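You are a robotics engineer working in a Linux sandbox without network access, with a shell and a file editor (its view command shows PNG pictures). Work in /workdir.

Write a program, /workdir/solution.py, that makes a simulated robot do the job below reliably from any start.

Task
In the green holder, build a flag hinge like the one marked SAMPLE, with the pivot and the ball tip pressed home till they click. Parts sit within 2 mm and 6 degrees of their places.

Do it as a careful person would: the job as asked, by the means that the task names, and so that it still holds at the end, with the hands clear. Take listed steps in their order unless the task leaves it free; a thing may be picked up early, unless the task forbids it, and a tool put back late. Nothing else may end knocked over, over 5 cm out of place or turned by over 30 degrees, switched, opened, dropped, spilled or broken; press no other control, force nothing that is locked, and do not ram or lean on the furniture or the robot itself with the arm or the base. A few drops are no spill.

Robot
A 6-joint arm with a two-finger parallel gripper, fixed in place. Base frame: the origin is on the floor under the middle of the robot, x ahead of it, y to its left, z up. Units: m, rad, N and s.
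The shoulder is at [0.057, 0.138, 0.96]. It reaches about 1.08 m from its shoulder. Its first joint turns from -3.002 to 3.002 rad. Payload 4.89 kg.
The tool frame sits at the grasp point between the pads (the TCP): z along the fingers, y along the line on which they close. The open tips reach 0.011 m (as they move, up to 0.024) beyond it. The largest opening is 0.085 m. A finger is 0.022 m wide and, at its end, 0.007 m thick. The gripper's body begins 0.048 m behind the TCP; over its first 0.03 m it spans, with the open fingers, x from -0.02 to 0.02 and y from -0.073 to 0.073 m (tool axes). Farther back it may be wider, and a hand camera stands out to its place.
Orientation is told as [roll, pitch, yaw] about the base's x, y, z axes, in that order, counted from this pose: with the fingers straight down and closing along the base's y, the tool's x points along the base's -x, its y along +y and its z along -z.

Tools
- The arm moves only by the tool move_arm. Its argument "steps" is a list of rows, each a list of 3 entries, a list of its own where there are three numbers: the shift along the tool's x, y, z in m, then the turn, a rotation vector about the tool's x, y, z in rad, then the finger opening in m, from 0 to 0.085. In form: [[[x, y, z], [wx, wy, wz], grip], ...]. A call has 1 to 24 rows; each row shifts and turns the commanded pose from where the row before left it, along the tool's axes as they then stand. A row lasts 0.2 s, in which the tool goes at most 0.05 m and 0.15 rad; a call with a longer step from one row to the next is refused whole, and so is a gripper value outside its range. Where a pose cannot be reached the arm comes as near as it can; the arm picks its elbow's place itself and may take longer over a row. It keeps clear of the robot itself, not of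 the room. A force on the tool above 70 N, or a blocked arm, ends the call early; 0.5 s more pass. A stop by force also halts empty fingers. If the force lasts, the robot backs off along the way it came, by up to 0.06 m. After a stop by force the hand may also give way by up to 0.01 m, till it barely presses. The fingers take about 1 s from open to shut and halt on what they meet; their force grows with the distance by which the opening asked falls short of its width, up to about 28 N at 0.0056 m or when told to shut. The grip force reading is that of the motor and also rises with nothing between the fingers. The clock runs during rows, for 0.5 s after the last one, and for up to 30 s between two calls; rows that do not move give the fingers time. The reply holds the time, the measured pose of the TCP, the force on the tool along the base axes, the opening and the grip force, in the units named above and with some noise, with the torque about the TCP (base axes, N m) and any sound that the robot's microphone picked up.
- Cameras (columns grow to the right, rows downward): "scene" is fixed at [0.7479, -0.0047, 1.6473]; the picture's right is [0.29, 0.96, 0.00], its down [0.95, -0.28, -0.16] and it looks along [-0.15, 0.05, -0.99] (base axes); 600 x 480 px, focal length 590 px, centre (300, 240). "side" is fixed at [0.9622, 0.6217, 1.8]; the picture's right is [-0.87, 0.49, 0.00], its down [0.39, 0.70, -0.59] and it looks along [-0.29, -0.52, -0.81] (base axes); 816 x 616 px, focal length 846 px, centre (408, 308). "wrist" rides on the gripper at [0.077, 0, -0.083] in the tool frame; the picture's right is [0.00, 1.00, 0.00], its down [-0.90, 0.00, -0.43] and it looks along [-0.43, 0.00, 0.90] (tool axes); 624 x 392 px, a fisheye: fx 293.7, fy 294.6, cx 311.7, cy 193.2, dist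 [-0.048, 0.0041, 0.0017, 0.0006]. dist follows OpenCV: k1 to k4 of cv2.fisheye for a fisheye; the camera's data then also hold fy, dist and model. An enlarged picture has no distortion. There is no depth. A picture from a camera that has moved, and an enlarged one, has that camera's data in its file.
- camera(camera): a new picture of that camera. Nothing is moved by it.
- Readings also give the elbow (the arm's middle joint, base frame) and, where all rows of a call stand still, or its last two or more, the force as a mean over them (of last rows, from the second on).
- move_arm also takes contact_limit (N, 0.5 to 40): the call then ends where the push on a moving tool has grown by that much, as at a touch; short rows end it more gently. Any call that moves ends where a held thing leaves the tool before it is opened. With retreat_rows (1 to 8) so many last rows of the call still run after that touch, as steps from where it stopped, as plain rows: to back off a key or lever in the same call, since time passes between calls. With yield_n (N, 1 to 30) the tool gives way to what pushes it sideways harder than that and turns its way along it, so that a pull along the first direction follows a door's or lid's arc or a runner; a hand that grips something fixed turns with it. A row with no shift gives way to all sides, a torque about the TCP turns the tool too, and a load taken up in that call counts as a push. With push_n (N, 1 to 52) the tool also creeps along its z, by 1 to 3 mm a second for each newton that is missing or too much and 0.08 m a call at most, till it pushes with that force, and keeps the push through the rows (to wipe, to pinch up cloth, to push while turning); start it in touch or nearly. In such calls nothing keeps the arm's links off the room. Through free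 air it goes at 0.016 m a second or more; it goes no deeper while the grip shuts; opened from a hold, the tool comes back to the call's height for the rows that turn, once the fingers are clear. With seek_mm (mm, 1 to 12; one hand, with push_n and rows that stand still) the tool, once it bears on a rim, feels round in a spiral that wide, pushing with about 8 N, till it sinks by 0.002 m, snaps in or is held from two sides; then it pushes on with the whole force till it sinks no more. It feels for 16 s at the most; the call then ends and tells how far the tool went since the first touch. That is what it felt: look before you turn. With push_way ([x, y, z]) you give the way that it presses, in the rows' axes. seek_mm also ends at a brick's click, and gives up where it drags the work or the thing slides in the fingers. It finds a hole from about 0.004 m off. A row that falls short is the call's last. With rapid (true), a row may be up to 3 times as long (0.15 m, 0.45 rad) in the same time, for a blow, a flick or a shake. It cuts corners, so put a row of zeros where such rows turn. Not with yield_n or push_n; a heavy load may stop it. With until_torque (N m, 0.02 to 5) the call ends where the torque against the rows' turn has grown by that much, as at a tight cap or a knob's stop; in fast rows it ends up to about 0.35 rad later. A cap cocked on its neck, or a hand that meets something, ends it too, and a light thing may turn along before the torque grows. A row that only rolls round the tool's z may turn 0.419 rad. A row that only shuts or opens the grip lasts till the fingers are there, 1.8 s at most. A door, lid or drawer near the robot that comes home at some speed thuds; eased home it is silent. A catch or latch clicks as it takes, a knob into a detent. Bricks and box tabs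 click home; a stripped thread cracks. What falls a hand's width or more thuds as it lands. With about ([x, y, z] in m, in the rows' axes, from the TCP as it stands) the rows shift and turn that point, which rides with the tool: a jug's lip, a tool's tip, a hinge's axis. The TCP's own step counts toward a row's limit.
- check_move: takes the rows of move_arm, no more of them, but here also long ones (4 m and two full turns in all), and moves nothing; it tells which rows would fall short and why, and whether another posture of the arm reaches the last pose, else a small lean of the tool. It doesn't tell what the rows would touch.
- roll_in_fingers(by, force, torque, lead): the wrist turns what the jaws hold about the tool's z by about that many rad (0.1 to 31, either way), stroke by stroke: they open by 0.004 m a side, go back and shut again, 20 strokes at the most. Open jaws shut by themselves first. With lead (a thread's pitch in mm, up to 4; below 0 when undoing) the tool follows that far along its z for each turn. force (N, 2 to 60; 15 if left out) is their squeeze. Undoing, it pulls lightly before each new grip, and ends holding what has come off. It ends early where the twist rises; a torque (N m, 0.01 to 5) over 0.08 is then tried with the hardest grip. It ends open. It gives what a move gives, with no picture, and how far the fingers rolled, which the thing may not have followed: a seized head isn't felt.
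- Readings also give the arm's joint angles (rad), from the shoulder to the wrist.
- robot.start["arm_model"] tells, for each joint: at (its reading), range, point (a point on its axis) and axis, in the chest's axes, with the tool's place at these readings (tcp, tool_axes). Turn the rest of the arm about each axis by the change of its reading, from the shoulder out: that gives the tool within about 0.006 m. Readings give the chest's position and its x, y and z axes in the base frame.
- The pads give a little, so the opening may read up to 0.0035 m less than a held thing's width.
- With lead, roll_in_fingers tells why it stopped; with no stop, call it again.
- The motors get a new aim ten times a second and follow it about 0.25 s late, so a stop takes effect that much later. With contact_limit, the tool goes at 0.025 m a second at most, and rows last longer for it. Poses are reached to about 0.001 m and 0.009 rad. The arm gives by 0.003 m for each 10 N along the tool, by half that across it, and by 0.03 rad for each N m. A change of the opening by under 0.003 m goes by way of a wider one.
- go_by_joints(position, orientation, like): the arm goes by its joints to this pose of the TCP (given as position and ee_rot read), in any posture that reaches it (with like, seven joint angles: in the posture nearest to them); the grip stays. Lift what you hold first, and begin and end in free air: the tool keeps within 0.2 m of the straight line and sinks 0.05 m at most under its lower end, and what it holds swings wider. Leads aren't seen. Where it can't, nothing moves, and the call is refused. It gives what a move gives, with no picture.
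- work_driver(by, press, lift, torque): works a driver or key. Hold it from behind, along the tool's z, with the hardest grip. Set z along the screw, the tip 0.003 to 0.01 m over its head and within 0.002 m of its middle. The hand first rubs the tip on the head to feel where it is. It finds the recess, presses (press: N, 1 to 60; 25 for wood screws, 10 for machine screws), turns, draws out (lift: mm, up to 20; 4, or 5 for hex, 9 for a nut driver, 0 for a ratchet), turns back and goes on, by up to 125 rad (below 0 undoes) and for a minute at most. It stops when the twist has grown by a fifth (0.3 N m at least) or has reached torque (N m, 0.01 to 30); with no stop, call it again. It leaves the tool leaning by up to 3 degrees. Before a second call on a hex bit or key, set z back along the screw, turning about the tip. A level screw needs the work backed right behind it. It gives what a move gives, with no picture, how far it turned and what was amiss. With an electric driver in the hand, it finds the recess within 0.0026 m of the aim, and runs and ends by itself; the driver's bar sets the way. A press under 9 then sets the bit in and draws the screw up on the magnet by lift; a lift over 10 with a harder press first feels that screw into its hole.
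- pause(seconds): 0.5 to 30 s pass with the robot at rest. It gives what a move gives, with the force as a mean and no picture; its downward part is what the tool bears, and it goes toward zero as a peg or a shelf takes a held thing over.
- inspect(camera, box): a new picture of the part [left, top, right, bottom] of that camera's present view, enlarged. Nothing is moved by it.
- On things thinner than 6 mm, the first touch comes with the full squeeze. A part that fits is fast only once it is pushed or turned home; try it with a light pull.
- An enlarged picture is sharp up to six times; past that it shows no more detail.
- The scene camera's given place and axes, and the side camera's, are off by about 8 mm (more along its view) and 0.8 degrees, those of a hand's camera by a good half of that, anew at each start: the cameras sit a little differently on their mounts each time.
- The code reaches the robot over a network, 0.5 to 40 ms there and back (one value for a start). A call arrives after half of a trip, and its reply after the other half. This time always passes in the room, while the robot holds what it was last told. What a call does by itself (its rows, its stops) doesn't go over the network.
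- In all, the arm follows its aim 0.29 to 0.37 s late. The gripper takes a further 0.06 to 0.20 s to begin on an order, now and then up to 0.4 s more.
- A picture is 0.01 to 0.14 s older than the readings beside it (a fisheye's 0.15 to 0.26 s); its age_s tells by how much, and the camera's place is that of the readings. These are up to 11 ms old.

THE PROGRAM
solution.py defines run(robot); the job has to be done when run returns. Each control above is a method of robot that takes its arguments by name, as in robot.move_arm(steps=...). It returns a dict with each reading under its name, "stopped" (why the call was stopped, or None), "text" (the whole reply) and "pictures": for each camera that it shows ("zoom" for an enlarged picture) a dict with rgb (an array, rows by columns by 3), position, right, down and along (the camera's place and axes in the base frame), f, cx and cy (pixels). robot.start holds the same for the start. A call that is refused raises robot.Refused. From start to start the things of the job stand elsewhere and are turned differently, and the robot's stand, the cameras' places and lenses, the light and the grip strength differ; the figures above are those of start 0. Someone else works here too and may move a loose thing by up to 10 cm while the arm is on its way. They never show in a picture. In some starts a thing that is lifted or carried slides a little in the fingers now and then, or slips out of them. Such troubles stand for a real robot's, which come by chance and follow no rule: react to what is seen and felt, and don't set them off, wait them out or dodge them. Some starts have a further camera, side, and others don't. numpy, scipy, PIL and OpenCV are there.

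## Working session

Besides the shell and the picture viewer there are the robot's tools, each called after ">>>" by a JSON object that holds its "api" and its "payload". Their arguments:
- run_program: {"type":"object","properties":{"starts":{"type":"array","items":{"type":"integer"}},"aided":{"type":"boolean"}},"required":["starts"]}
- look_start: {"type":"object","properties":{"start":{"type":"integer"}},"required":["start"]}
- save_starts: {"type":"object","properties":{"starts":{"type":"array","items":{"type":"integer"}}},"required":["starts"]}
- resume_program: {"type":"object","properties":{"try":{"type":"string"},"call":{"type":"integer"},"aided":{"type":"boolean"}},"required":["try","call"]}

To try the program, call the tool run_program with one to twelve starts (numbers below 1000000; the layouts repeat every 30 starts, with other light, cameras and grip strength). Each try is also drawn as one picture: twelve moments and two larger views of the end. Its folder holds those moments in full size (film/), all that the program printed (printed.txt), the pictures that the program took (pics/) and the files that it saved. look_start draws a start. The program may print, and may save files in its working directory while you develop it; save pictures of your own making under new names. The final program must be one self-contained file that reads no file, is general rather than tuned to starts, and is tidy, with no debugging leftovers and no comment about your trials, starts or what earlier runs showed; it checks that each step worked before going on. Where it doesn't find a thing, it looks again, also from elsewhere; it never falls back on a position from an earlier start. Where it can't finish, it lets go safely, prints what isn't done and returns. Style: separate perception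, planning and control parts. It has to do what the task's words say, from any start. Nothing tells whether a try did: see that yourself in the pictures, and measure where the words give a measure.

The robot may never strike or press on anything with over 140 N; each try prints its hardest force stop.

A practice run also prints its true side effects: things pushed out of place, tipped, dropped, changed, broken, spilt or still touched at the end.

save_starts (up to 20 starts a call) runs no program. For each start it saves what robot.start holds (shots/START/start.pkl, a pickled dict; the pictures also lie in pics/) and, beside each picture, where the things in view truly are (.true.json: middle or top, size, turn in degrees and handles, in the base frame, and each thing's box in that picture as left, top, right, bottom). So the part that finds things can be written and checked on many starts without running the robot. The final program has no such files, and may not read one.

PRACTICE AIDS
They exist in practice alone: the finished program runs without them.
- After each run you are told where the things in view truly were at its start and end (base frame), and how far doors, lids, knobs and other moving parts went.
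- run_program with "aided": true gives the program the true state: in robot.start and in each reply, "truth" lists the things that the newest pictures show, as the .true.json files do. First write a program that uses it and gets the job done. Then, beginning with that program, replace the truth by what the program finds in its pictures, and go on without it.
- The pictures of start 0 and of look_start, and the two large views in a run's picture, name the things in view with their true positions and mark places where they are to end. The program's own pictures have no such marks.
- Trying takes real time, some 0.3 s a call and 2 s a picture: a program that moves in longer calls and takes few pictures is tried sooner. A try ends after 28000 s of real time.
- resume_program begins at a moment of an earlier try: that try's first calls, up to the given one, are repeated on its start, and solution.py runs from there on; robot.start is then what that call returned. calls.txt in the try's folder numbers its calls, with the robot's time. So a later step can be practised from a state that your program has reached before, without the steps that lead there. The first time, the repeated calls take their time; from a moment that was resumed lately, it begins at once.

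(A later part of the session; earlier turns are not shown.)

```bash
cd /workdir; cat > dev/s00_head.py <<'EOF'
"""Builds a flag hinge in the green holder.

From the bottom up the hinge is: short wing, pivot (pressed home), washer, ball race, washer,
long wing (its leaf opposite the short one) and ball tip (pressed home).

The file has five parts: geometry and part models, perception, planning, control, and the job.
Lengths are in metres; a pose is a 4 x 4 matrix in the robot's base frame.
"""
import itertools

import cv2
import numpy as np
from scipy import ndimage
from scipy.spatial.transform import Rotation

MM = 1e-3
EX, EY, EZ = np.eye(3)


class Trouble(Exception):
    """A step did not work out; the caller may look again and retry."""


# ======================================================================================
# Geometry and part models
# ======================================================================================

def unit(v):
    v = np.asarray(v, float)
    return v / np.maximum(np.linalg.norm(v, axis=-1, keepdims=True), 1e-12)


def turn(vector):
    """Rotation matrix of a rotation vector."""
    return cv2.Rodrigues(np.array(vector, float))[0]


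def turn_vector(rotation):
    return Rotation.from_matrix(rotation).as_rotvec()


def pose(rotation=None, at=(0, 0, 0)):
    out = np.eye(4)
    if rotation is not None:
        out[:3, :3] = rotation
    out[:3, 3] = at
    return out


def inverse(p):
    return pose(p[:3, :3].T, -p[:3, :3].T @ p[:3, 3])


def carry(p, points):
    """The points, given in the frame p, in the frame that p is given in."""
    return np.asarray(points, float) @ p[:3, :3].T + p[:3, 3]


def shifted(p, by):
    return pose(p[:3, :3], p[:3, 3] + by)


def frame(z, x):
    """Rotation with this z axis whose x axis is as near to x as can be."""
    z = unit(z)
    x = unit(np.asarray(x, float) - z * np.dot(x, z))
    return np.column_stack([x, np.cross(z, x), z])


def level(angle):
    return np.array([np.cos(angle), np.sin(angle), 0.0])


def heading(v):
    return float(np.arctan2(v[1], v[0]))


def wrap(angle):
    return (angle + np.pi) % (2 * np.pi) - np.pi


def angle_between(a, b):
    return float(np.arccos(np.clip(np.dot(unit(a), unit(b)), -1, 1)))


def tilt(p):
    return angle_between(p[:3, 2], EZ)


def gap(a, b):
    """Distance and angle between two poses."""
    return (float(np.linalg.norm(a[:3, 3] - b[:3, 3])),
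            float(np.linalg.norm(turn_vector(a[:3, :3].T @ b[:3, :3]))))


def between(a, b, share):
    rotation = a[:3, :3] @ turn(share * turn_vector(a[:3, :3].T @ b[:3, :3]))
    return pose(rotation, a[:3, 3] + share * (b[:3, 3] - a[:3, 3]))


class Shape:
    """A rigid thing in its own frame, described in millimetres.

    It holds sampled edges with the normals of the faces that meet there, turned surfaces whose
    outlines depend on the viewpoint, and convex solids for hiding edges and keeping clear.
    """

    def __init__(self, name, spacing=1.5):
        self.name = name
        self.spacing = spacing
        self.edges = np.zeros((0, 4, 3))    # point, tangent and two face normals
        self.cones = []                     # r0, z0, r1, z1 about the z axis
        self.balls = []                     # radius, height of the centre
        self.solids = []                    # outward normals, offsets, centre, bounding radius
        self.skin = np.zeros((0, 3))        # points spread over the surface

    def _add_edges(self, points, tangents, first, second):
        rows = np.broadcast_arrays(points * MM, unit(tangents), unit(first), unit(second))
        self.edges = np.concatenate([self.edges, np.stack(rows, axis=1)])

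    def _add_solid(self, normals, offsets, skin):
        centre = (skin.min(0) + skin.max(0)) / 2
        radius = np.linalg.norm(skin - centre, axis=1).max()
        self.solids.append((np.array(normals, float), np.array(offsets, float) * MM,
                            centre * MM, radius * MM))
        self.skin = np.concatenate([self.skin, skin * MM])

    def line(self, a, b, first, second):
        a, b = np.array(a, float), np.array(b, float)
        count = max(2, round(np.linalg.norm(b - a) / self.spacing))
        share = (np.arange(count)[:, None] + 0.5) / count
        self._add_edges(a + share * (b - a), b - a, first, second)
        return self

    def circle(self, radius, centre, first, second, axis=EZ):
        """A round edge; the face normals are given as (outward, along the axis)."""
        count = max(10, round(2 * np.pi * radius / (0.7 * self.spacing)))
        angles = (np.arange(count) + 0.5) * 2 * np.pi / count
        out = np.column_stack([np.cos(angles), np.sin(angles), 0 * angles]) @ frame(axis, EX).T
        self._add_edges(np.array(centre, float) + radius * out, np.cross(axis, out),
                        first[0] * out + first[1] * axis, second[0] * out + second[1] * axis)
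        return self

    def rod(self, radius, z0, z1, x=0.0, y=0.0):
        """A solid cylinder along z."""
        out = np.array([level(a) for a in np.arange(16) * np.pi / 8])
        heights = np.linspace(z0, z1, int((z1 - z0) / 6) + 2)
        skin = np.concatenate([radius * out + [x, y, z] for z in heights])
        self._add_solid([*out, EZ, -EZ], [*(radius + out @ [x, y, 0]), z1, -z0], skin)
        return self

    def block(self, xs, ys, zs):
        """A solid box."""
        axes = [np.linspace(a, b, int((b - a) / 6) + 2) for a, b in (xs, ys, zs)]
        grid = np.stack(np.meshgrid(*axes), -1).reshape(-1, 3)
        low, high = np.array([xs, ys, zs], float).T
        outer = (np.isclose(grid, low) | np.isclose(grid, high)).any(axis=1)
        self._add_solid([*np.eye(3), *-np.eye(3)], [*high, *-low], grid[outer])
        return self

    def box(self, xs, ys, zs, without=()):
        """A solid box with its edges, less those of the faces named like '-z' in without."""
        spans = np.array([xs, ys, zs], float)
        for i, j in ((0, 1), (0, 2), (1, 2)):
            for u, v in itertools.product((0, 1), repeat=2):
                if {"-+"[u] + "xyz"[i], "-+"[v] + "xyz"[j]} & set(without):
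                    continue
                ends = spans.T.copy()
                ends[:, i], ends[:, j] = spans[i, u], spans[j, v]
                self.line(*ends, np.eye(3)[i] * (2 * u - 1), np.eye(3)[j] * (2 * v - 1))
        return self.block(xs, ys, zs)

    def turned(self, profile):
        """The edges and outlines of a profile of (radius, z), run with the material on its left."""
        profile = np.array(profile, float)
        steps = np.diff(profile, axis=0)
        normals = unit(np.column_stack([steps[:, 1], -steps[:, 0]]))
        for i in range(1, len(profile) - 1):
            self.circle(profile[i, 0], (0, 0, profile[i, 1]), normals[i - 1], normals[i])
        for i, step in enumerate(steps):
            if step[1] > 2.5:
                self.cones.append(np.concatenate(profile[i:i + 2]) * MM)
        return self

    def ball(self, radius, z):
        self.balls.append((radius * MM, z * MM))
        out = unit([d for d in itertools.product((-1, 0, 1), repeat=3) if any(d)])
        self._add_solid(out, 0.96 * radius + out[:, 2] * z, radius * out + [0, 0, z])
        return self

    def outline(self, eye):
        """Points and tangents of the edges and outlines that face an eye in the shape's frame."""
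        rays = unit(eye - self.edges[:, 0])
        facing = np.einsum("ij,ikj->ik", rays, self.edges[:, 2:]).max(axis=1) > 0.06
        points, tangents = [self.edges[facing, 0]], [self.edges[facing, 1]]
        away, bearing = np.hypot(eye[0], eye[1]), heading(eye)
        for r0, z0, r1, z1 in self.cones:
            grazing = r0 + (r1 - r0) * (eye[2] - z0) / (z1 - z0)
            if abs(grazing) < 0.95 * away:
                count = max(2, round((z1 - z0) / MM / self.spacing))
                share = (np.arange(count)[:, None] + 0.5) / count
                for side in (-1, 1):
                    out = level(bearing + side * np.arccos(grazing / away))
                    a, b = r0 * out + z0 * EZ, r1 * out + z1 * EZ
                    points.append(a + share * (b - a))
                    tangents.append(np.tile(unit(b - a), (count, 1)))
        for radius, z in self.balls:
            ray = eye - z * EZ
            sine = radius / np.linalg.norm(ray)
            axes = frame(ray, np.cross(ray, [0.3, 0.5, 0.1]))
            angles = np.arange(0, 2 * np.pi, 0.7 * self.spacing * MM / radius)
            out = np.column_stack([np.cos(angles), np.sin(angles)]) @ axes[:, :2].T
            points.append(z * EZ + radius * (sine * axes[:, 2] + np.sqrt(1 - sine ** 2) * out))
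            tangents.append(np.cross(axes[:, 2], out))
        return np.concatenate(points), np.concatenate(tangents)

    def hides(self, points, eye, shrink):
        """Which points the solids, made smaller by shrink, hide from the eye (own frame)."""
        hidden = np.zeros(len(points), bool)
        rays = eye - points
        for normals, offsets, centre, radius in self.solids:
            near = np.flatnonzero(np.linalg.norm(np.cross(unit(rays), centre - points), axis=1) < radius)
            room = offsets - shrink - points[near] @ normals.T
            rate = rays[near] @ normals.T
            limit = room / np.where(np.abs(rate) < 1e-12, 1e-12, rate)
            enter = np.where(rate <= -1e-12, limit, 0).max(axis=1, initial=0)
            leave = np.where(rate > -1e-12, limit, 1).min(axis=1, initial=1)
            hidden[near[enter < leave]] = True
        return hidden

    def distance(self, points):
        """Lower bound of each point's distance from the solids (own frame); negative inside."""
        return np.min([(points @ n.T - d).max(axis=1) for n, d, _, _ in self.solids], axis=0)


class Body:
    """A shape at a pose."""

    def __init__(self, shape, where, quality=0.0):
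        self.shape, self.pose, self.quality = shape, where, quality

    @property
    def at(self):
        return self.pose[:3, 3]

    @property
    def middle(self):
        return carry(self.pose, (self.shape.skin.min(0) + self.shape.skin.max(0)) / 2)

    @property
    def radius(self):
        return float(np.linalg.norm(np.ptp(self.shape.skin, axis=0))) / 2

    def skin(self):
        return carry(self.pose, self.shape.skin)

    def distance(self, points):
        return self.shape.distance(carry(inverse(self.pose), points))

EOF
cat > dev/geo.py <<'EOF'
# measurement of the part dimensions by bundle adjustment (development only)
exec(open('/workdir/dev/s00_head.py').read())
import pickle
np.set_printoptions(suppress=True,linewidth=160,precision=3)
CAX=frame([-0.4303,0,0.9027],[0,1,0])
MOUNT0=pose(CAX,[0.0769,0,-0.0829])
class V:
    def __init__(s,z,bias):
        s.rgb=z['rgb']; s.f,s.cx,s.cy=z['f'],z['cx'],z['cy']; s.name=z.get('name')
        R=frame(z['along'],z['right']); s.tool=pose(R,z['position']-bias)@inverse(MOUNT0)
        s.img=cv2.GaussianBlur(s.rgb.astype(np.float32),(0,0),0.9); s.set(MOUNT0)
    def set(s,m): s.cam=s.tool@m
    def proj(s,X):
        c=carry(inverse(s.cam),X); return s.f*c[...,:2]/c[...,2:]+[s.cx,s.cy]
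def tri(views,uvs):
    A=np.zeros((3,3));b=np.zeros(3)
    for v,u in zip(views,uvs):
        d=unit(v.cam[:3,:3]@[(u[0]-v.cx)/v.f,(u[1]-v.cy)/v.f,1]); M=np.eye(3)-np.outer(d,d); A+=M; b+=M@v.cam[:3,3]
    return np.linalg.solve(A,b)
def samples(v,body):
    eye=carry(inverse(body.pose),v.cam[:3,3]); P,T=body.shape.outline(eye)
    ok=~body.shape.hides(P,eye,1.1*MM); return P[ok],T[ok]
def measure(v,body,reach):
    P,T=samples(v,body); X=carry(body.pose,P); u=v.proj(X); t=unit(v.proj(X+1e-4*T@body.pose[:3,:3].T)-u); n=np.c_[-t[:,1],t[:,0]]
    ok=(u>reach+4).all(1)&(u<624-reach-4).all(1); P,u,t,n=P[ok],u[ok],t[ok],n[ok]
    if not len(P): return P,u,n,np.zeros(0),np.zeros(0)
    s=np.arange(-reach-2,reach+3)
    pr=0
    for k in(-2,0,2):
        g=(u[:,None]+s[None,:,None]*n[:,None]+k*t[:,None]-OFF).astype(np.float32); pr=pr+cv2.remap(v.img,g[...,0],g[...,1],cv2.INTER_LINEAR)/3
    G=np.linalg.norm(pr[:,2:]-pr[:,:-2],axis=2)/2/1.73; c=G[:,1:-1]; pk=(c>=G[:,:-2])&(c>G[:,2:])&(c>1.5)
    sc=np.where(pk,np.minimum(c,15)**.5*np.exp(-(s[2:-2]/(.7*reach))**2),0); i=sc.argmax(1); r=np.arange(len(i))
    a,b,d=G[r,i],G[r,i+1],G[r,i+2]; off=s[2:-2][i]+0.5*(a-d)/np.minimum(a-2*b+d,-1e-6); ok=sc[r,i]>0
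    return P[ok],(u+off[:,None]*n)[ok],n[ok],b[ok],off[ok]
OFF=0.5
def draw(v,bodies,k=2):
    im=cv2.resize(v.rgb,None,fx=k,fy=k,interpolation=cv2.INTER_CUBIC)
    for b in bodies:
        for u in v.proj(carry(b.pose,samples(v,b)[0])):
            if abs(u).max()<3000: cv2.circle(im,tuple(np.round(((u-OFF+.5)*k-.5)*16).astype(int).tolist()),18,(255,0,0),-1,cv2.LINE_AA,4)
    return im
def sheet(ims,cols,name='pics/a.png',scale=1):
    ims=list(ims)
    while len(ims)%cols: ims.append(ims[0]*0)
    M=np.vstack([np.hstack(ims[i:i+cols]) for i in range(0,len(ims),cols)]); cv2.imwrite(name,cv2.resize(M,None,fx=scale,fy=scale,interpolation=cv2.INTER_AREA)[...,::-1])
def rect(v,P,xs,ys,res):
    gx,gy=np.meshgrid(np.arange(*xs,res),np.arange(*ys,res)[::-1]); u=(v.proj(carry(P,np.stack([gx,gy,0*gx],-1)*MM))-OFF).astype(np.float32)
    return cv2.remap(v.rgb,u[...,0],u[...,1],cv2.INTER_CUBIC)
L=pickle.load(open('/workdir/runs/004_start0/geo0.pkl','rb'))
VS=[V(z,np.array([0.16,-1.23,1.38])*MM) for z in L]
EOF
cat > dev/g1.py <<'EOF'
exec(open('/workdir/dev/geo.py').read())
from scipy.optimize import least_squares
def ring(r,c):
    return Shape('r').turned([(10,-3),(10,0),(c,0),(5,-1)]).rod(10,-3,0)
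# start with the tops of the knuckles and one washer only
def top(v,guess):
    g=cv2.cvtColor(v.rgb,cv2.COLOR_RGB2GRAY); return g
B=[(Body(ring(10,6.4),pose(None,[0.706+0.019*0.961,-0.068-0.019*0.276,0.796])),VS[5:10]),(Body(ring(10,6.4),pose(turn([0,-.05,0]),[0.743+0.033,0.009-0.0006,0.796])),VS[10:15])]
sheet([draw(v,[b],1) for b,vs in B for v in vs],5,scale=.6)
EOF
python3 dev/g1.py
```

```text
(no output)
```

View /workdir/pics/a.png

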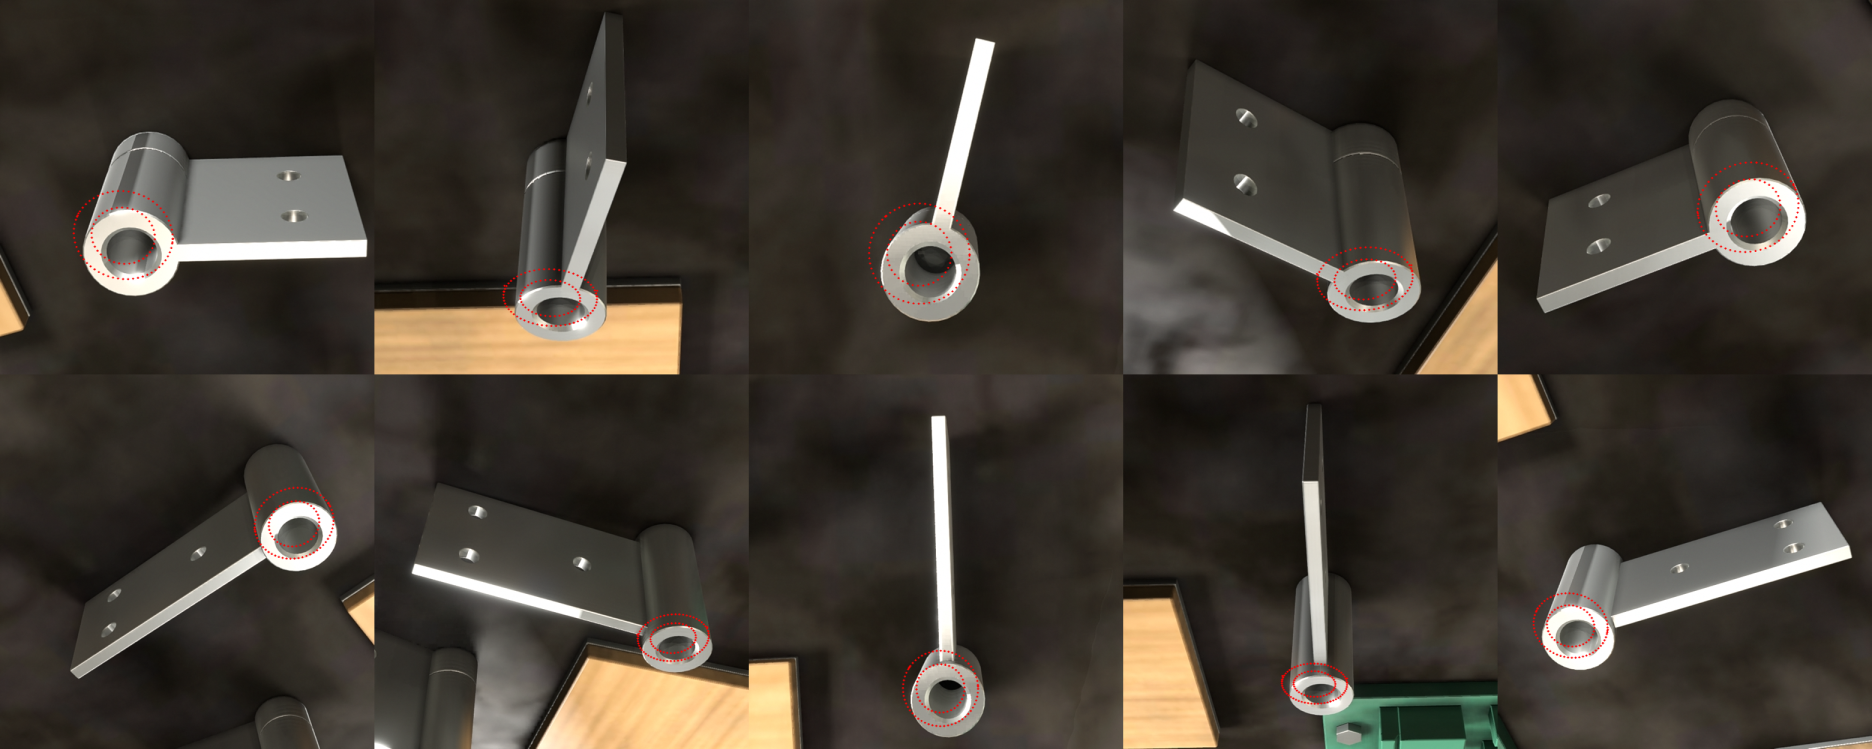

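```bash
cd /workdir; cat > dev/g1.py <<'EOF'
exec(open('/workdir/dev/geo.py').read())
from scipy.optimize import least_squares
D=dict(R=10,c=6.4,b=5.3,cd=1.,H=46,sl=48,s0=0.,s1=44,t=2,ll=78,l0=4.,l1=44,sx=35,sz0=11,sz1=33,hr=2.5,lx0=30,lx1=65,lz=24,lz0=14,lz1=34,seam=10,
  wR=10,wc=6.4,wb=5.3,wcd=1,wH=3,rR=10,rc=6.4,rb=5.3,rH=8,pR=5,ps=94.,pr=3.7,pt=2.5,pc=1.2,bR=10,bh=10,br=9,bz=21)
def wing(d,long):
    s=Shape('w').turned([(d['c'],0),(d['R'],0),(d['R'],d['H']),(d['c'],d['H']),(d['b'],d['H']-d['cd']),(d['b'],d['H']-d['cd']-1)]).rod(10,0,46)
    s.box((10,d['ll'] if long else d['sl']),(-d['t'],d['t']),(d['l0'],d['l1']) if long else (d['s0'],d['s1']),['-x'])
    for x,z in ([(d['lx0'],d['lz']),(d['lx1'],d['lz0']),(d['lx1'],d['lz1'])] if long else [(d['sx'],d['sz0']),(d['sx'],d['sz1'])]):
        for k in(-1,1): s.circle(d['hr'],(x,k*d['t'],z),(0,k),(0,k),EY)
    if not long: s.circle(10,(0,0,d['seam']),(1,0),(1,0))
    return s
def ringm(d,k): return Shape('r').turned([(7,0),(d[k+'R'],0),(d[k+'R'],d[k+'H']),(d[k+'c'],d[k+'H']),(d[k+'b'],d[k+'H']-d['wcd']),(d[k+'b'],0)]).rod(10,0,d[k+'H'])
def pivot(d): return Shape('p').turned([(d['pR'],36),(d['pR'],d['ps']),(d['pr'],d['ps']+.5)]).turned([(d['pr'],d['ps']+1),(d['pr'],105-d['pc']),(d['pt'],105),(0,105)]).rod(5,0,94).rod(3.7,94,105)
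def tip(d): return Shape('t').turned([(5,0),(d['bR'],0),(d['bR'],d['bh']),(8,d['bh']+2)]).rod(10,0,10).ball(d['br'],d['bz'])
def WP(c,yaw,t,L): 
    R=turn(EZ*np.radians(yaw))@turn(EY*np.radians(t)); return pose(R,np.array(c)-R@[(L-10)/2*MM,0,23*MM])
O=[[lambda d:wing(d,0),WP([.706,-.068,.773],164,0,48),VS[5:10]],[lambda d:wing(d,1),WP([.743,.009,.772],179,3,78),VS[10:15]],
 [lambda d:ringm(d,'w'),pose(None,[.698,.146,.77]),VS[35:40]],[lambda d:ringm(d,'r'),pose(None,[.701,.192,.77]),VS[30:35]],[pivot,pose(None,[.751,.224,.76]),VS[20:25]],[tip,pose(None,[.754,.178,.76]),VS[25:28]+VS[29:30]]]
M=MOUNT0@pose(None,[-.0022,-.0035,0]); fs=1.
for it,reach in enumerate([16,12,10,8,6,5,4,3,3]):
    for v in VS: v.set(M)
    keys=[k for k in D if k not in('H',)] if it>1 else []
    rows=[];res=[];W=[];n=7+6*len(O)+len(keys);lab=[]
    for j,(mk,P,vs) in enumerate(O):
        b=Body(mk(D),P); alt=[]
        for k in keys: d=dict(D); d[k]+=1e-3; alt.append(mk(d))
        for v in vs:
            p,u,nn,st,off=measure(v,b,reach)
            if not len(p): continue
            f=lambda P_=P,p_=p:((v.proj(carry(P_,p_))-u)*nn).sum(1)
            r=f(); J=np.zeros((len(r),n))
            for k in range(6):
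                e=np.zeros(6);e[k]=1e-6; dl=pose(turn(e[3:]*20),e[:3])
                v.set(M@dl); J[:,k]=(f()-r)*1e3; v.set(M); J[:,7+6*j+k]=(f(P@dl)-r)*1e3
            J[:,6]=((v.proj(carry(P,p))-[v.cx,v.cy])*nn).sum(1)*1e-2
            eye=carry(inverse(P),v.cam[:3,3]); p0=b.shape.outline(eye)[0]; idx=np.linalg.norm(p[:,None]-p0,axis=2).argmin(1)
            for k,s in enumerate(alt):
                p1=s.outline(eye)[0]
                if p1.shape==p0.shape: J[:,7+6*len(O)+k]=(f(P,p1[idx])-r)*1e3
            rows.append(J);res.append(r);W.append(np.minimum(st,10)/10);lab.append((j,len(r),np.median(abs(r))))
    J=np.vstack(rows);r=np.concatenate(res);W=np.concatenate(W); pri=np.r_[np.ones(6)*.1,1e4 if it<5 else 1,np.ones(6*len(O))*3,np.ones(len(keys))*3]; x=np.zeros(n)
    for k in range(8):
        w=W/(1+((r+J@x)/(reach/4))**2)**2; x=-np.linalg.solve(J.T@(J*w[:,None])+np.diag(pri),J.T@(w*r))
    dl=lambda e:pose(turn(e[3:]*20*MM),e[:3]*MM)
    M=M@dl(x[:6]); fs*=1+x[6]*1e-2
    for v in VS: v.f*=1+x[6]*1e-2
    for j in range(len(O)): O[j][1]=O[j][1]@dl(x[7+6*j:13+6*j])
    for k,key in enumerate(keys): D[key]+=x[7+6*len(O)+k]
    print(reach,np.median(abs(r)),fs,(inverse(MOUNT0)@M)[:3,3]*1e3,np.degrees(turn_vector((inverse(MOUNT0)@M)[:3,:3])))
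print({k:round(float(v),2) for k,v in D.items()}); print([(a,b,round(float(c),2)) for a,b,c in lab])
for o in O: print(o[1][:3,3]*1e3,o[1][:3,2],np.degrees(heading(o[1][:3,0])))
for v in VS: v.set(M)
pickle.dump((M,fs),open('dev/mount0.pkl','wb'))
sheet([draw(o[2][i],[Body(o[0](D),o[1])],1) for o,i in zip(O,[0,4,1,1,3,1])],3)
EOF
python3 dev/g1.py
```

```text
16 3.1374204009771485 1.0000162840310967 [-2.883 -3.081 -4.109] [0.154 0.338 0.264]
12 1.5290539711713895 1.0000168578112003 [-2.447 -2.904 -4.017] [0.221 0.228 0.552]
10 1.395859271287911 1.0000232289628872 [-2.956 -2.942 -5.469] [0.22  0.374 0.571]
8 0.8460418134927663 1.0000291324982202 [-3.094 -3.178 -6.062] [0.149 0.41  0.57 ]
6 0.7508709430694728 1.0000333011244746 [-3.312 -3.356 -6.284] [0.094 0.471 0.558]
5 0.6871951222419852 1.0069060152119145 [-3.431 -3.409 -7.744] [0.079 0.504 0.563]
4 0.6374973356723515 1.009551367798177 [-3.429 -3.453 -8.187] [0.063 0.506 0.582]
3 0.583076730370516 1.0104564164010463 [-3.427 -3.558 -8.06 ] [0.027 0.509 0.61 ]
3 0.5630412995815546 1.0106911560740999 [-3.421 -3.636 -7.863] [0.001 0.511 0.632]
{'R': 10.16, 'c': 6.34, 'b': 5.29, 'cd': 0.86, 'H': 46.0, 'sl': 48.84, 's0': -0.39, 's1': 45.89, 't': 2.02, 'll': 78.99, 'l0': 3.78, 'l1': 41.35, 'sx': 34.75, 'sz0': 11.63, 'sz1': 33.77, 'hr': 2.91, 'lx0': 30.66, 'lx1': 65.33, 'lz': 22.6, 'lz0': 12.51, 'lz1': 32.66, 'seam': 10.94, 'wR': 9.85, 'wc': 5.93, 'wb': 5.31, 'wcd': 0.64, 'wH': 3.1, 'rR': 10.13, 'rc': 5.73, 'rb': 5.6, 'rH': 7.46, 'pR': 4.88, 'ps': 94.12, 'pr': 3.61, 'pt': 2.78, 'pc': 1.18, 'bR': 10.57, 'bh': 9.04, 'br': 9.38, 'bz': 20.28}
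[(0, 374, 0.35), (0, 370, 0.64), (0, 260, 0.18), (0, 371, 0.63), (0, 358, 1.07), (1, 434, 0.52), (1, 384, 0.75), (1, 298, 0.28), (1, 352, 1.28), (1, 398, 0.28), (2, 153, 0.65), (2, 148, 0.6), (2, 130, 0.19), (2, 152, 0.66), (2, 155, 0.42), (3, 35, 1.46), (3, 147, 0.54), (3, 138, 0.88), (3, 126, 1.34), (3, 150, 0.24), (4, 41, 0.26), (4, 38, 1.48), (4, 22, 0.94), (4, 3, 0.43), (4, 15, 1.08), (5, 34, 1.24), (5, 60, 1.38), (5, 45, 1.87), (5, 25, 1.08)]
[725.054 -73.236 750.243] [-0.002 -0.002  1.   ] 163.60754921841124
[779.14    8.031 750.955] [-0.058 -0.001  0.998] 178.68089068941617
[698.374 145.753 770.253] [0.002 0.008 1.   ] 0.0009193114044143177
[700.527 191.914 770.649] [ 0.025 -0.     1.   ] 0.0009786759879226235
[753.345 226.52  761.269] [-0.016 -0.02   1.   ] -0.007707366354422251
[753.203 177.945 761.574] [ 0.014 -0.012  1.   ] -0.004766615653988005
```

View /workdir/pics/a.png

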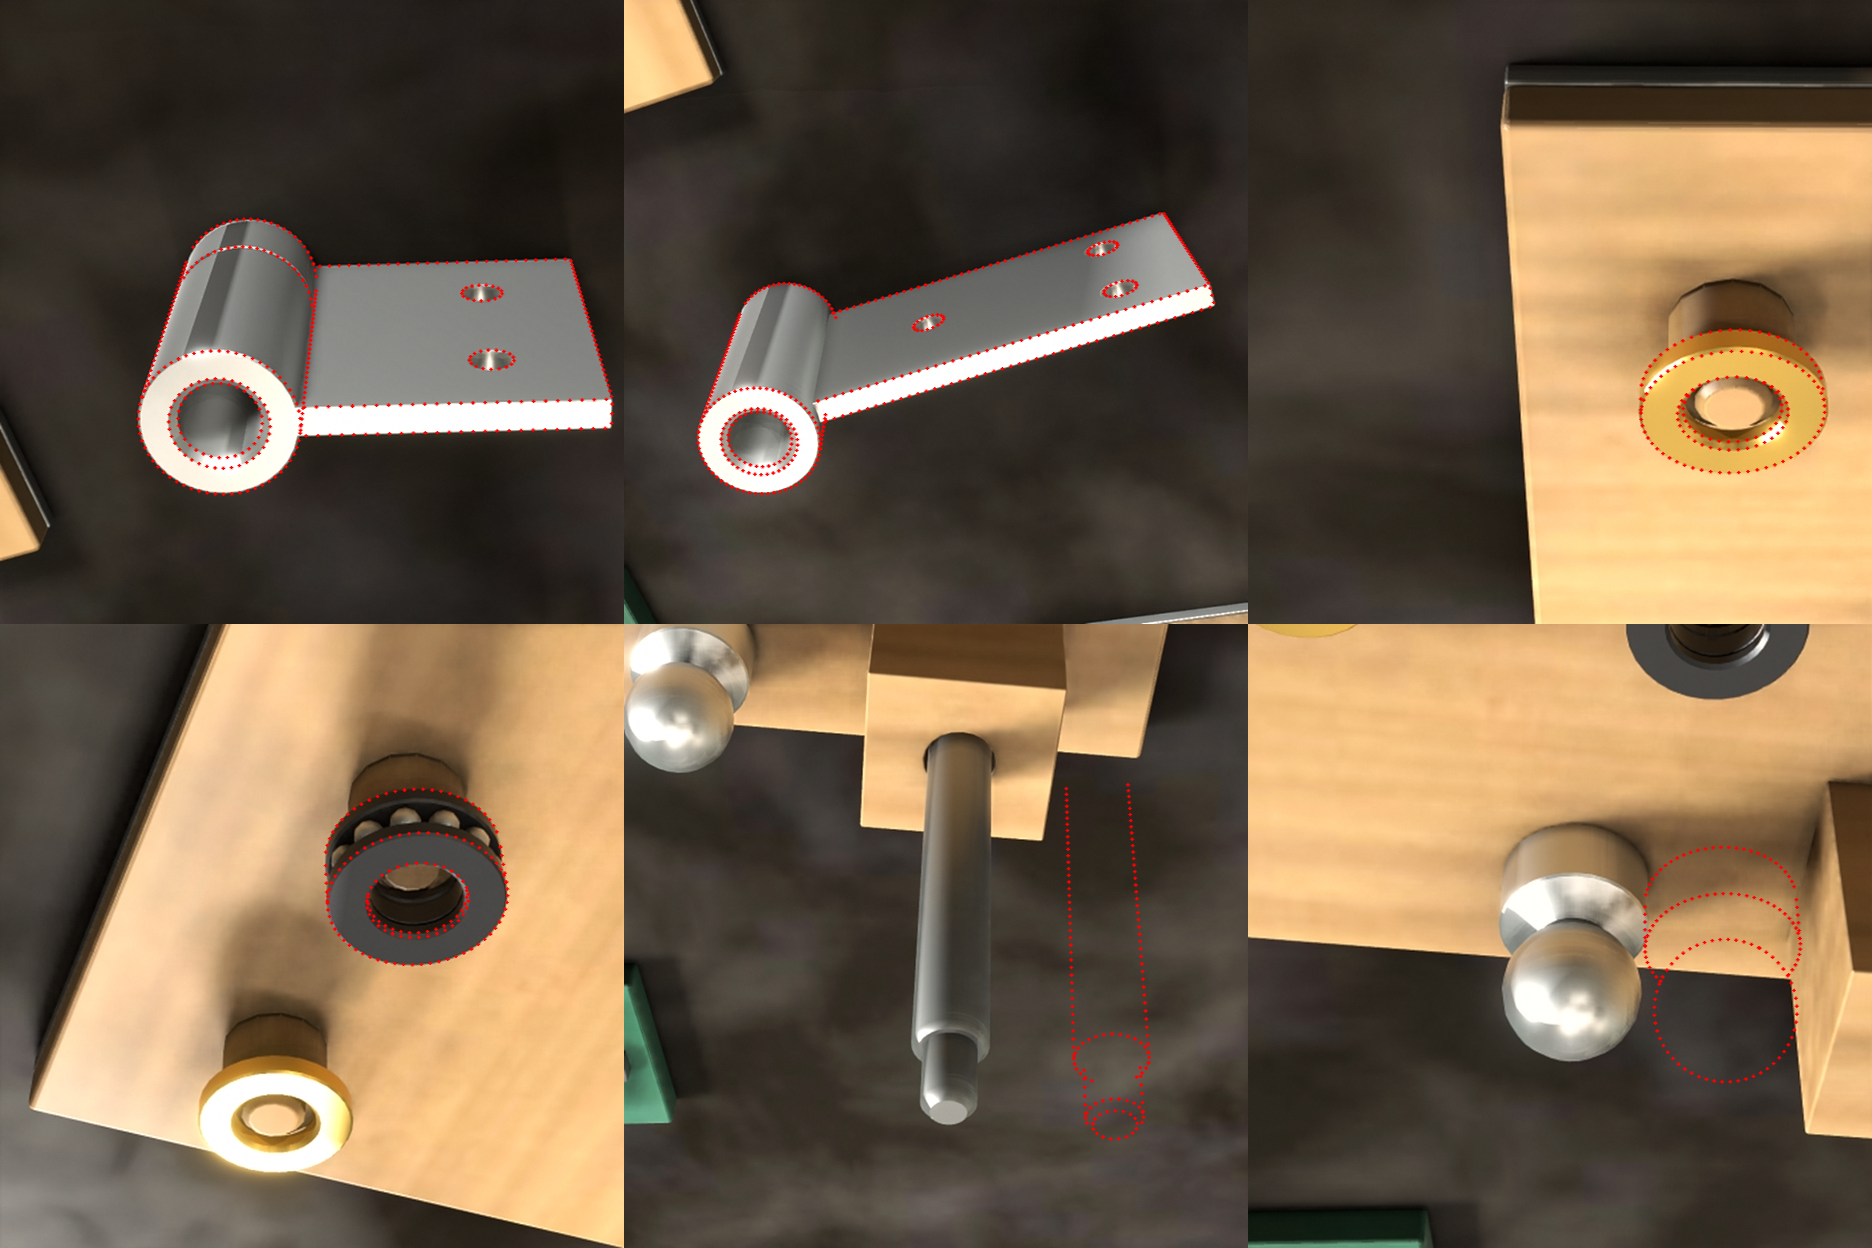

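```bash
cd /workdir; sed -i 's/\[.751,.224,.76\]/[.749,.204,.76]/; s/\[.754,.178,.76\]/[.749,.158,.76]/; s/if k not in(.H.,)/if k not in("H","R","ll","sl","rR","wH")/; s/l1=44/l1=42/; s/s1=44/s1=46/; s/hr=2.5/hr=2.9/; s/lz=24,lz0=14,lz1=34/lz=23,lz0=13,lz1=33/; s/\[-.0022,-.0035,0\]/[-.0025,-.003,-.004]/; s/1e4 if it<5 else 1/1e6/' dev/g1.py; cat >> dev/g1.py <<'EOF'
for j,(mk,P,vs) in enumerate(O):
    for v in vs:
        p,u,nn,st,off=measure(v,Body(mk(D),P),4); w=np.ones(len(p))
        for k in range(5): x=np.linalg.lstsq(nn*w[:,None],off*w,rcond=None)[0]; w=1/(1+((off-nn@x)/.5)**2)
        print(j,x*np.linalg.norm(v.cam[:3,3]-P[:3,3])/v.f*1000,np.median(abs(off-nn@x)).round(2),end=' | ')
    print()
EOF
python3 dev/g1.py
```

```text
16 3.7516081854700762 1.0000001703888963 [-3.317 -2.185 -4.431] [0.393 0.445 0.457]
12 1.2162019386887386 1.0000003945348002 [-3.055 -2.467 -3.7  ] [0.363 0.401 0.578]
10 1.0801182128489173 1.000000409051663 [-3.091 -2.464 -2.904] [0.365 0.42  0.546]
8 0.8374142348766394 1.0000004276994923 [-3.182 -2.593 -2.768] [0.323 0.451 0.556]
6 0.7658381760120508 1.0000004308706363 [-3.274 -2.716 -2.789] [0.284 0.48  0.591]
5 0.7099278867244556 1.00000043620684 [-3.303 -2.78  -2.819] [0.264 0.49  0.626]
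4 0.6737078577279763 1.0000004453000417 [-3.259 -2.859 -2.87 ] [0.24  0.482 0.689]
3 0.6319907158613148 1.0000004506106526 [-3.269 -2.934 -2.933] [0.217 0.489 0.743]
3 0.6116954386234059 1.0000004544531735 [-3.295 -2.948 -2.949] [0.213 0.499 0.759]
{'R': 10.0, 'c': 6.24, 'b': 5.21, 'cd': 0.86, 'H': 46.0, 'sl': 48.0, 's0': 0.25, 's1': 46.03, 't': 2.0, 'll': 78.0, 'l0': 4.12, 'l1': 41.41, 'sx': 34.3, 'sz0': 12.11, 'sz1': 34.05, 'hr': 2.87, 'lx0': 30.21, 'lx1': 64.41, 'lz': 22.81, 'lz0': 12.8, 'lz1': 32.81, 'seam': 11.47, 'wR': 9.68, 'wc': 5.84, 'wb': 5.22, 'wcd': 0.54, 'wH': 3.0, 'rR': 10.0, 'rc': 5.68, 'rb': 5.39, 'rH': 7.38, 'pR': 4.93, 'ps': 93.16, 'pr': 3.44, 'pt': 2.28, 'pc': 3.13, 'bR': 9.98, 'bh': 10.23, 'br': 8.98, 'bz': 21.94}
[(0, 369, 0.8), (0, 364, 0.63), (0, 256, 0.25), (0, 360, 0.51), (0, 362, 1.16), (1, 428, 0.56), (1, 384, 0.83), (1, 295, 0.34), (1, 345, 1.07), (1, 392, 0.27), (2, 146, 0.91), (2, 147, 0.5), (2, 127, 0.17), (2, 151, 0.77), (2, 148, 0.28), (3, 37, 1.56), (3, 149, 0.57), (3, 135, 0.68), (3, 129, 1.49), (3, 156, 0.22), (4, 134, 0.29), (4, 131, 0.56), (4, 138, 0.32), (4, 120, 1.05), (4, 120, 1.42), (5, 129, 0.88), (5, 137, 0.41), (5, 114, 0.51), (5, 130, 0.87)]
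[724.839 -73.098 749.779] [-0.004 -0.003  1.   ] 163.46544964814183
[778.674   7.999 750.571] [-0.06   0.     0.998] 178.55571942846618
[698.285 145.655 770.176] [-0.001  0.004  1.   ] -0.003099007547315372
[700.526 191.779 770.475] [ 0.026 -0.     1.   ] 0.00025902804509321726
[749.78  204.173 760.534] [-0.006  0.001  1.   ] 0.0007474645045033386
[748.956 157.858 759.72 ] [-0.002 -0.009  1.   ] 0.006940628660364797
0 [-0.011 -0.004] 0.78 | 0 [ 0.057 -0.019] 0.46 | 0 [0.006 0.009] 0.26 | 0 [-0.164 -0.088] 0.52 | 0 [0.101 0.275] 0.54 | 
1 [-0.046 -0.039] 0.44 | 1 [-0.135  0.056] 0.75 | 1 [-0.032 -0.041] 0.29 | 1 [0.325 0.065] 0.81 | 1 [-0.082  0.004] 0.25 | 
2 [ 0.006 -0.148] 0.44 | 2 [ 0.072 -0.002] 0.37 | 2 [0.001 0.004] 0.17 | 2 [0.094 0.061] 0.37 | 2 [-0.02   0.001] 0.21 | 
3 [-0.051 -0.142] 1.72 | 3 [-0.022  0.   ] 0.45 | 3 [0.066 0.105] 0.43 | 3 [-0.32  -0.107] 0.8 | 3 [ 0.006 -0.002] 0.22 | 
4 [-0.035  0.006] 0.22 | 4 [ 0.03  -0.016] 0.41 | 4 [-0.011  0.056] 0.23 | 4 [-0.136  0.025] 1.26 | 4 [ 0.033 -0.187] 1.58 | 
5 [ 0.041 -0.139] 0.67 | 5 [0.031 0.001] 0.34 | 5 [0.002 0.028] 0.47 | 5 [-0.019  0.168] 0.61 | 
```

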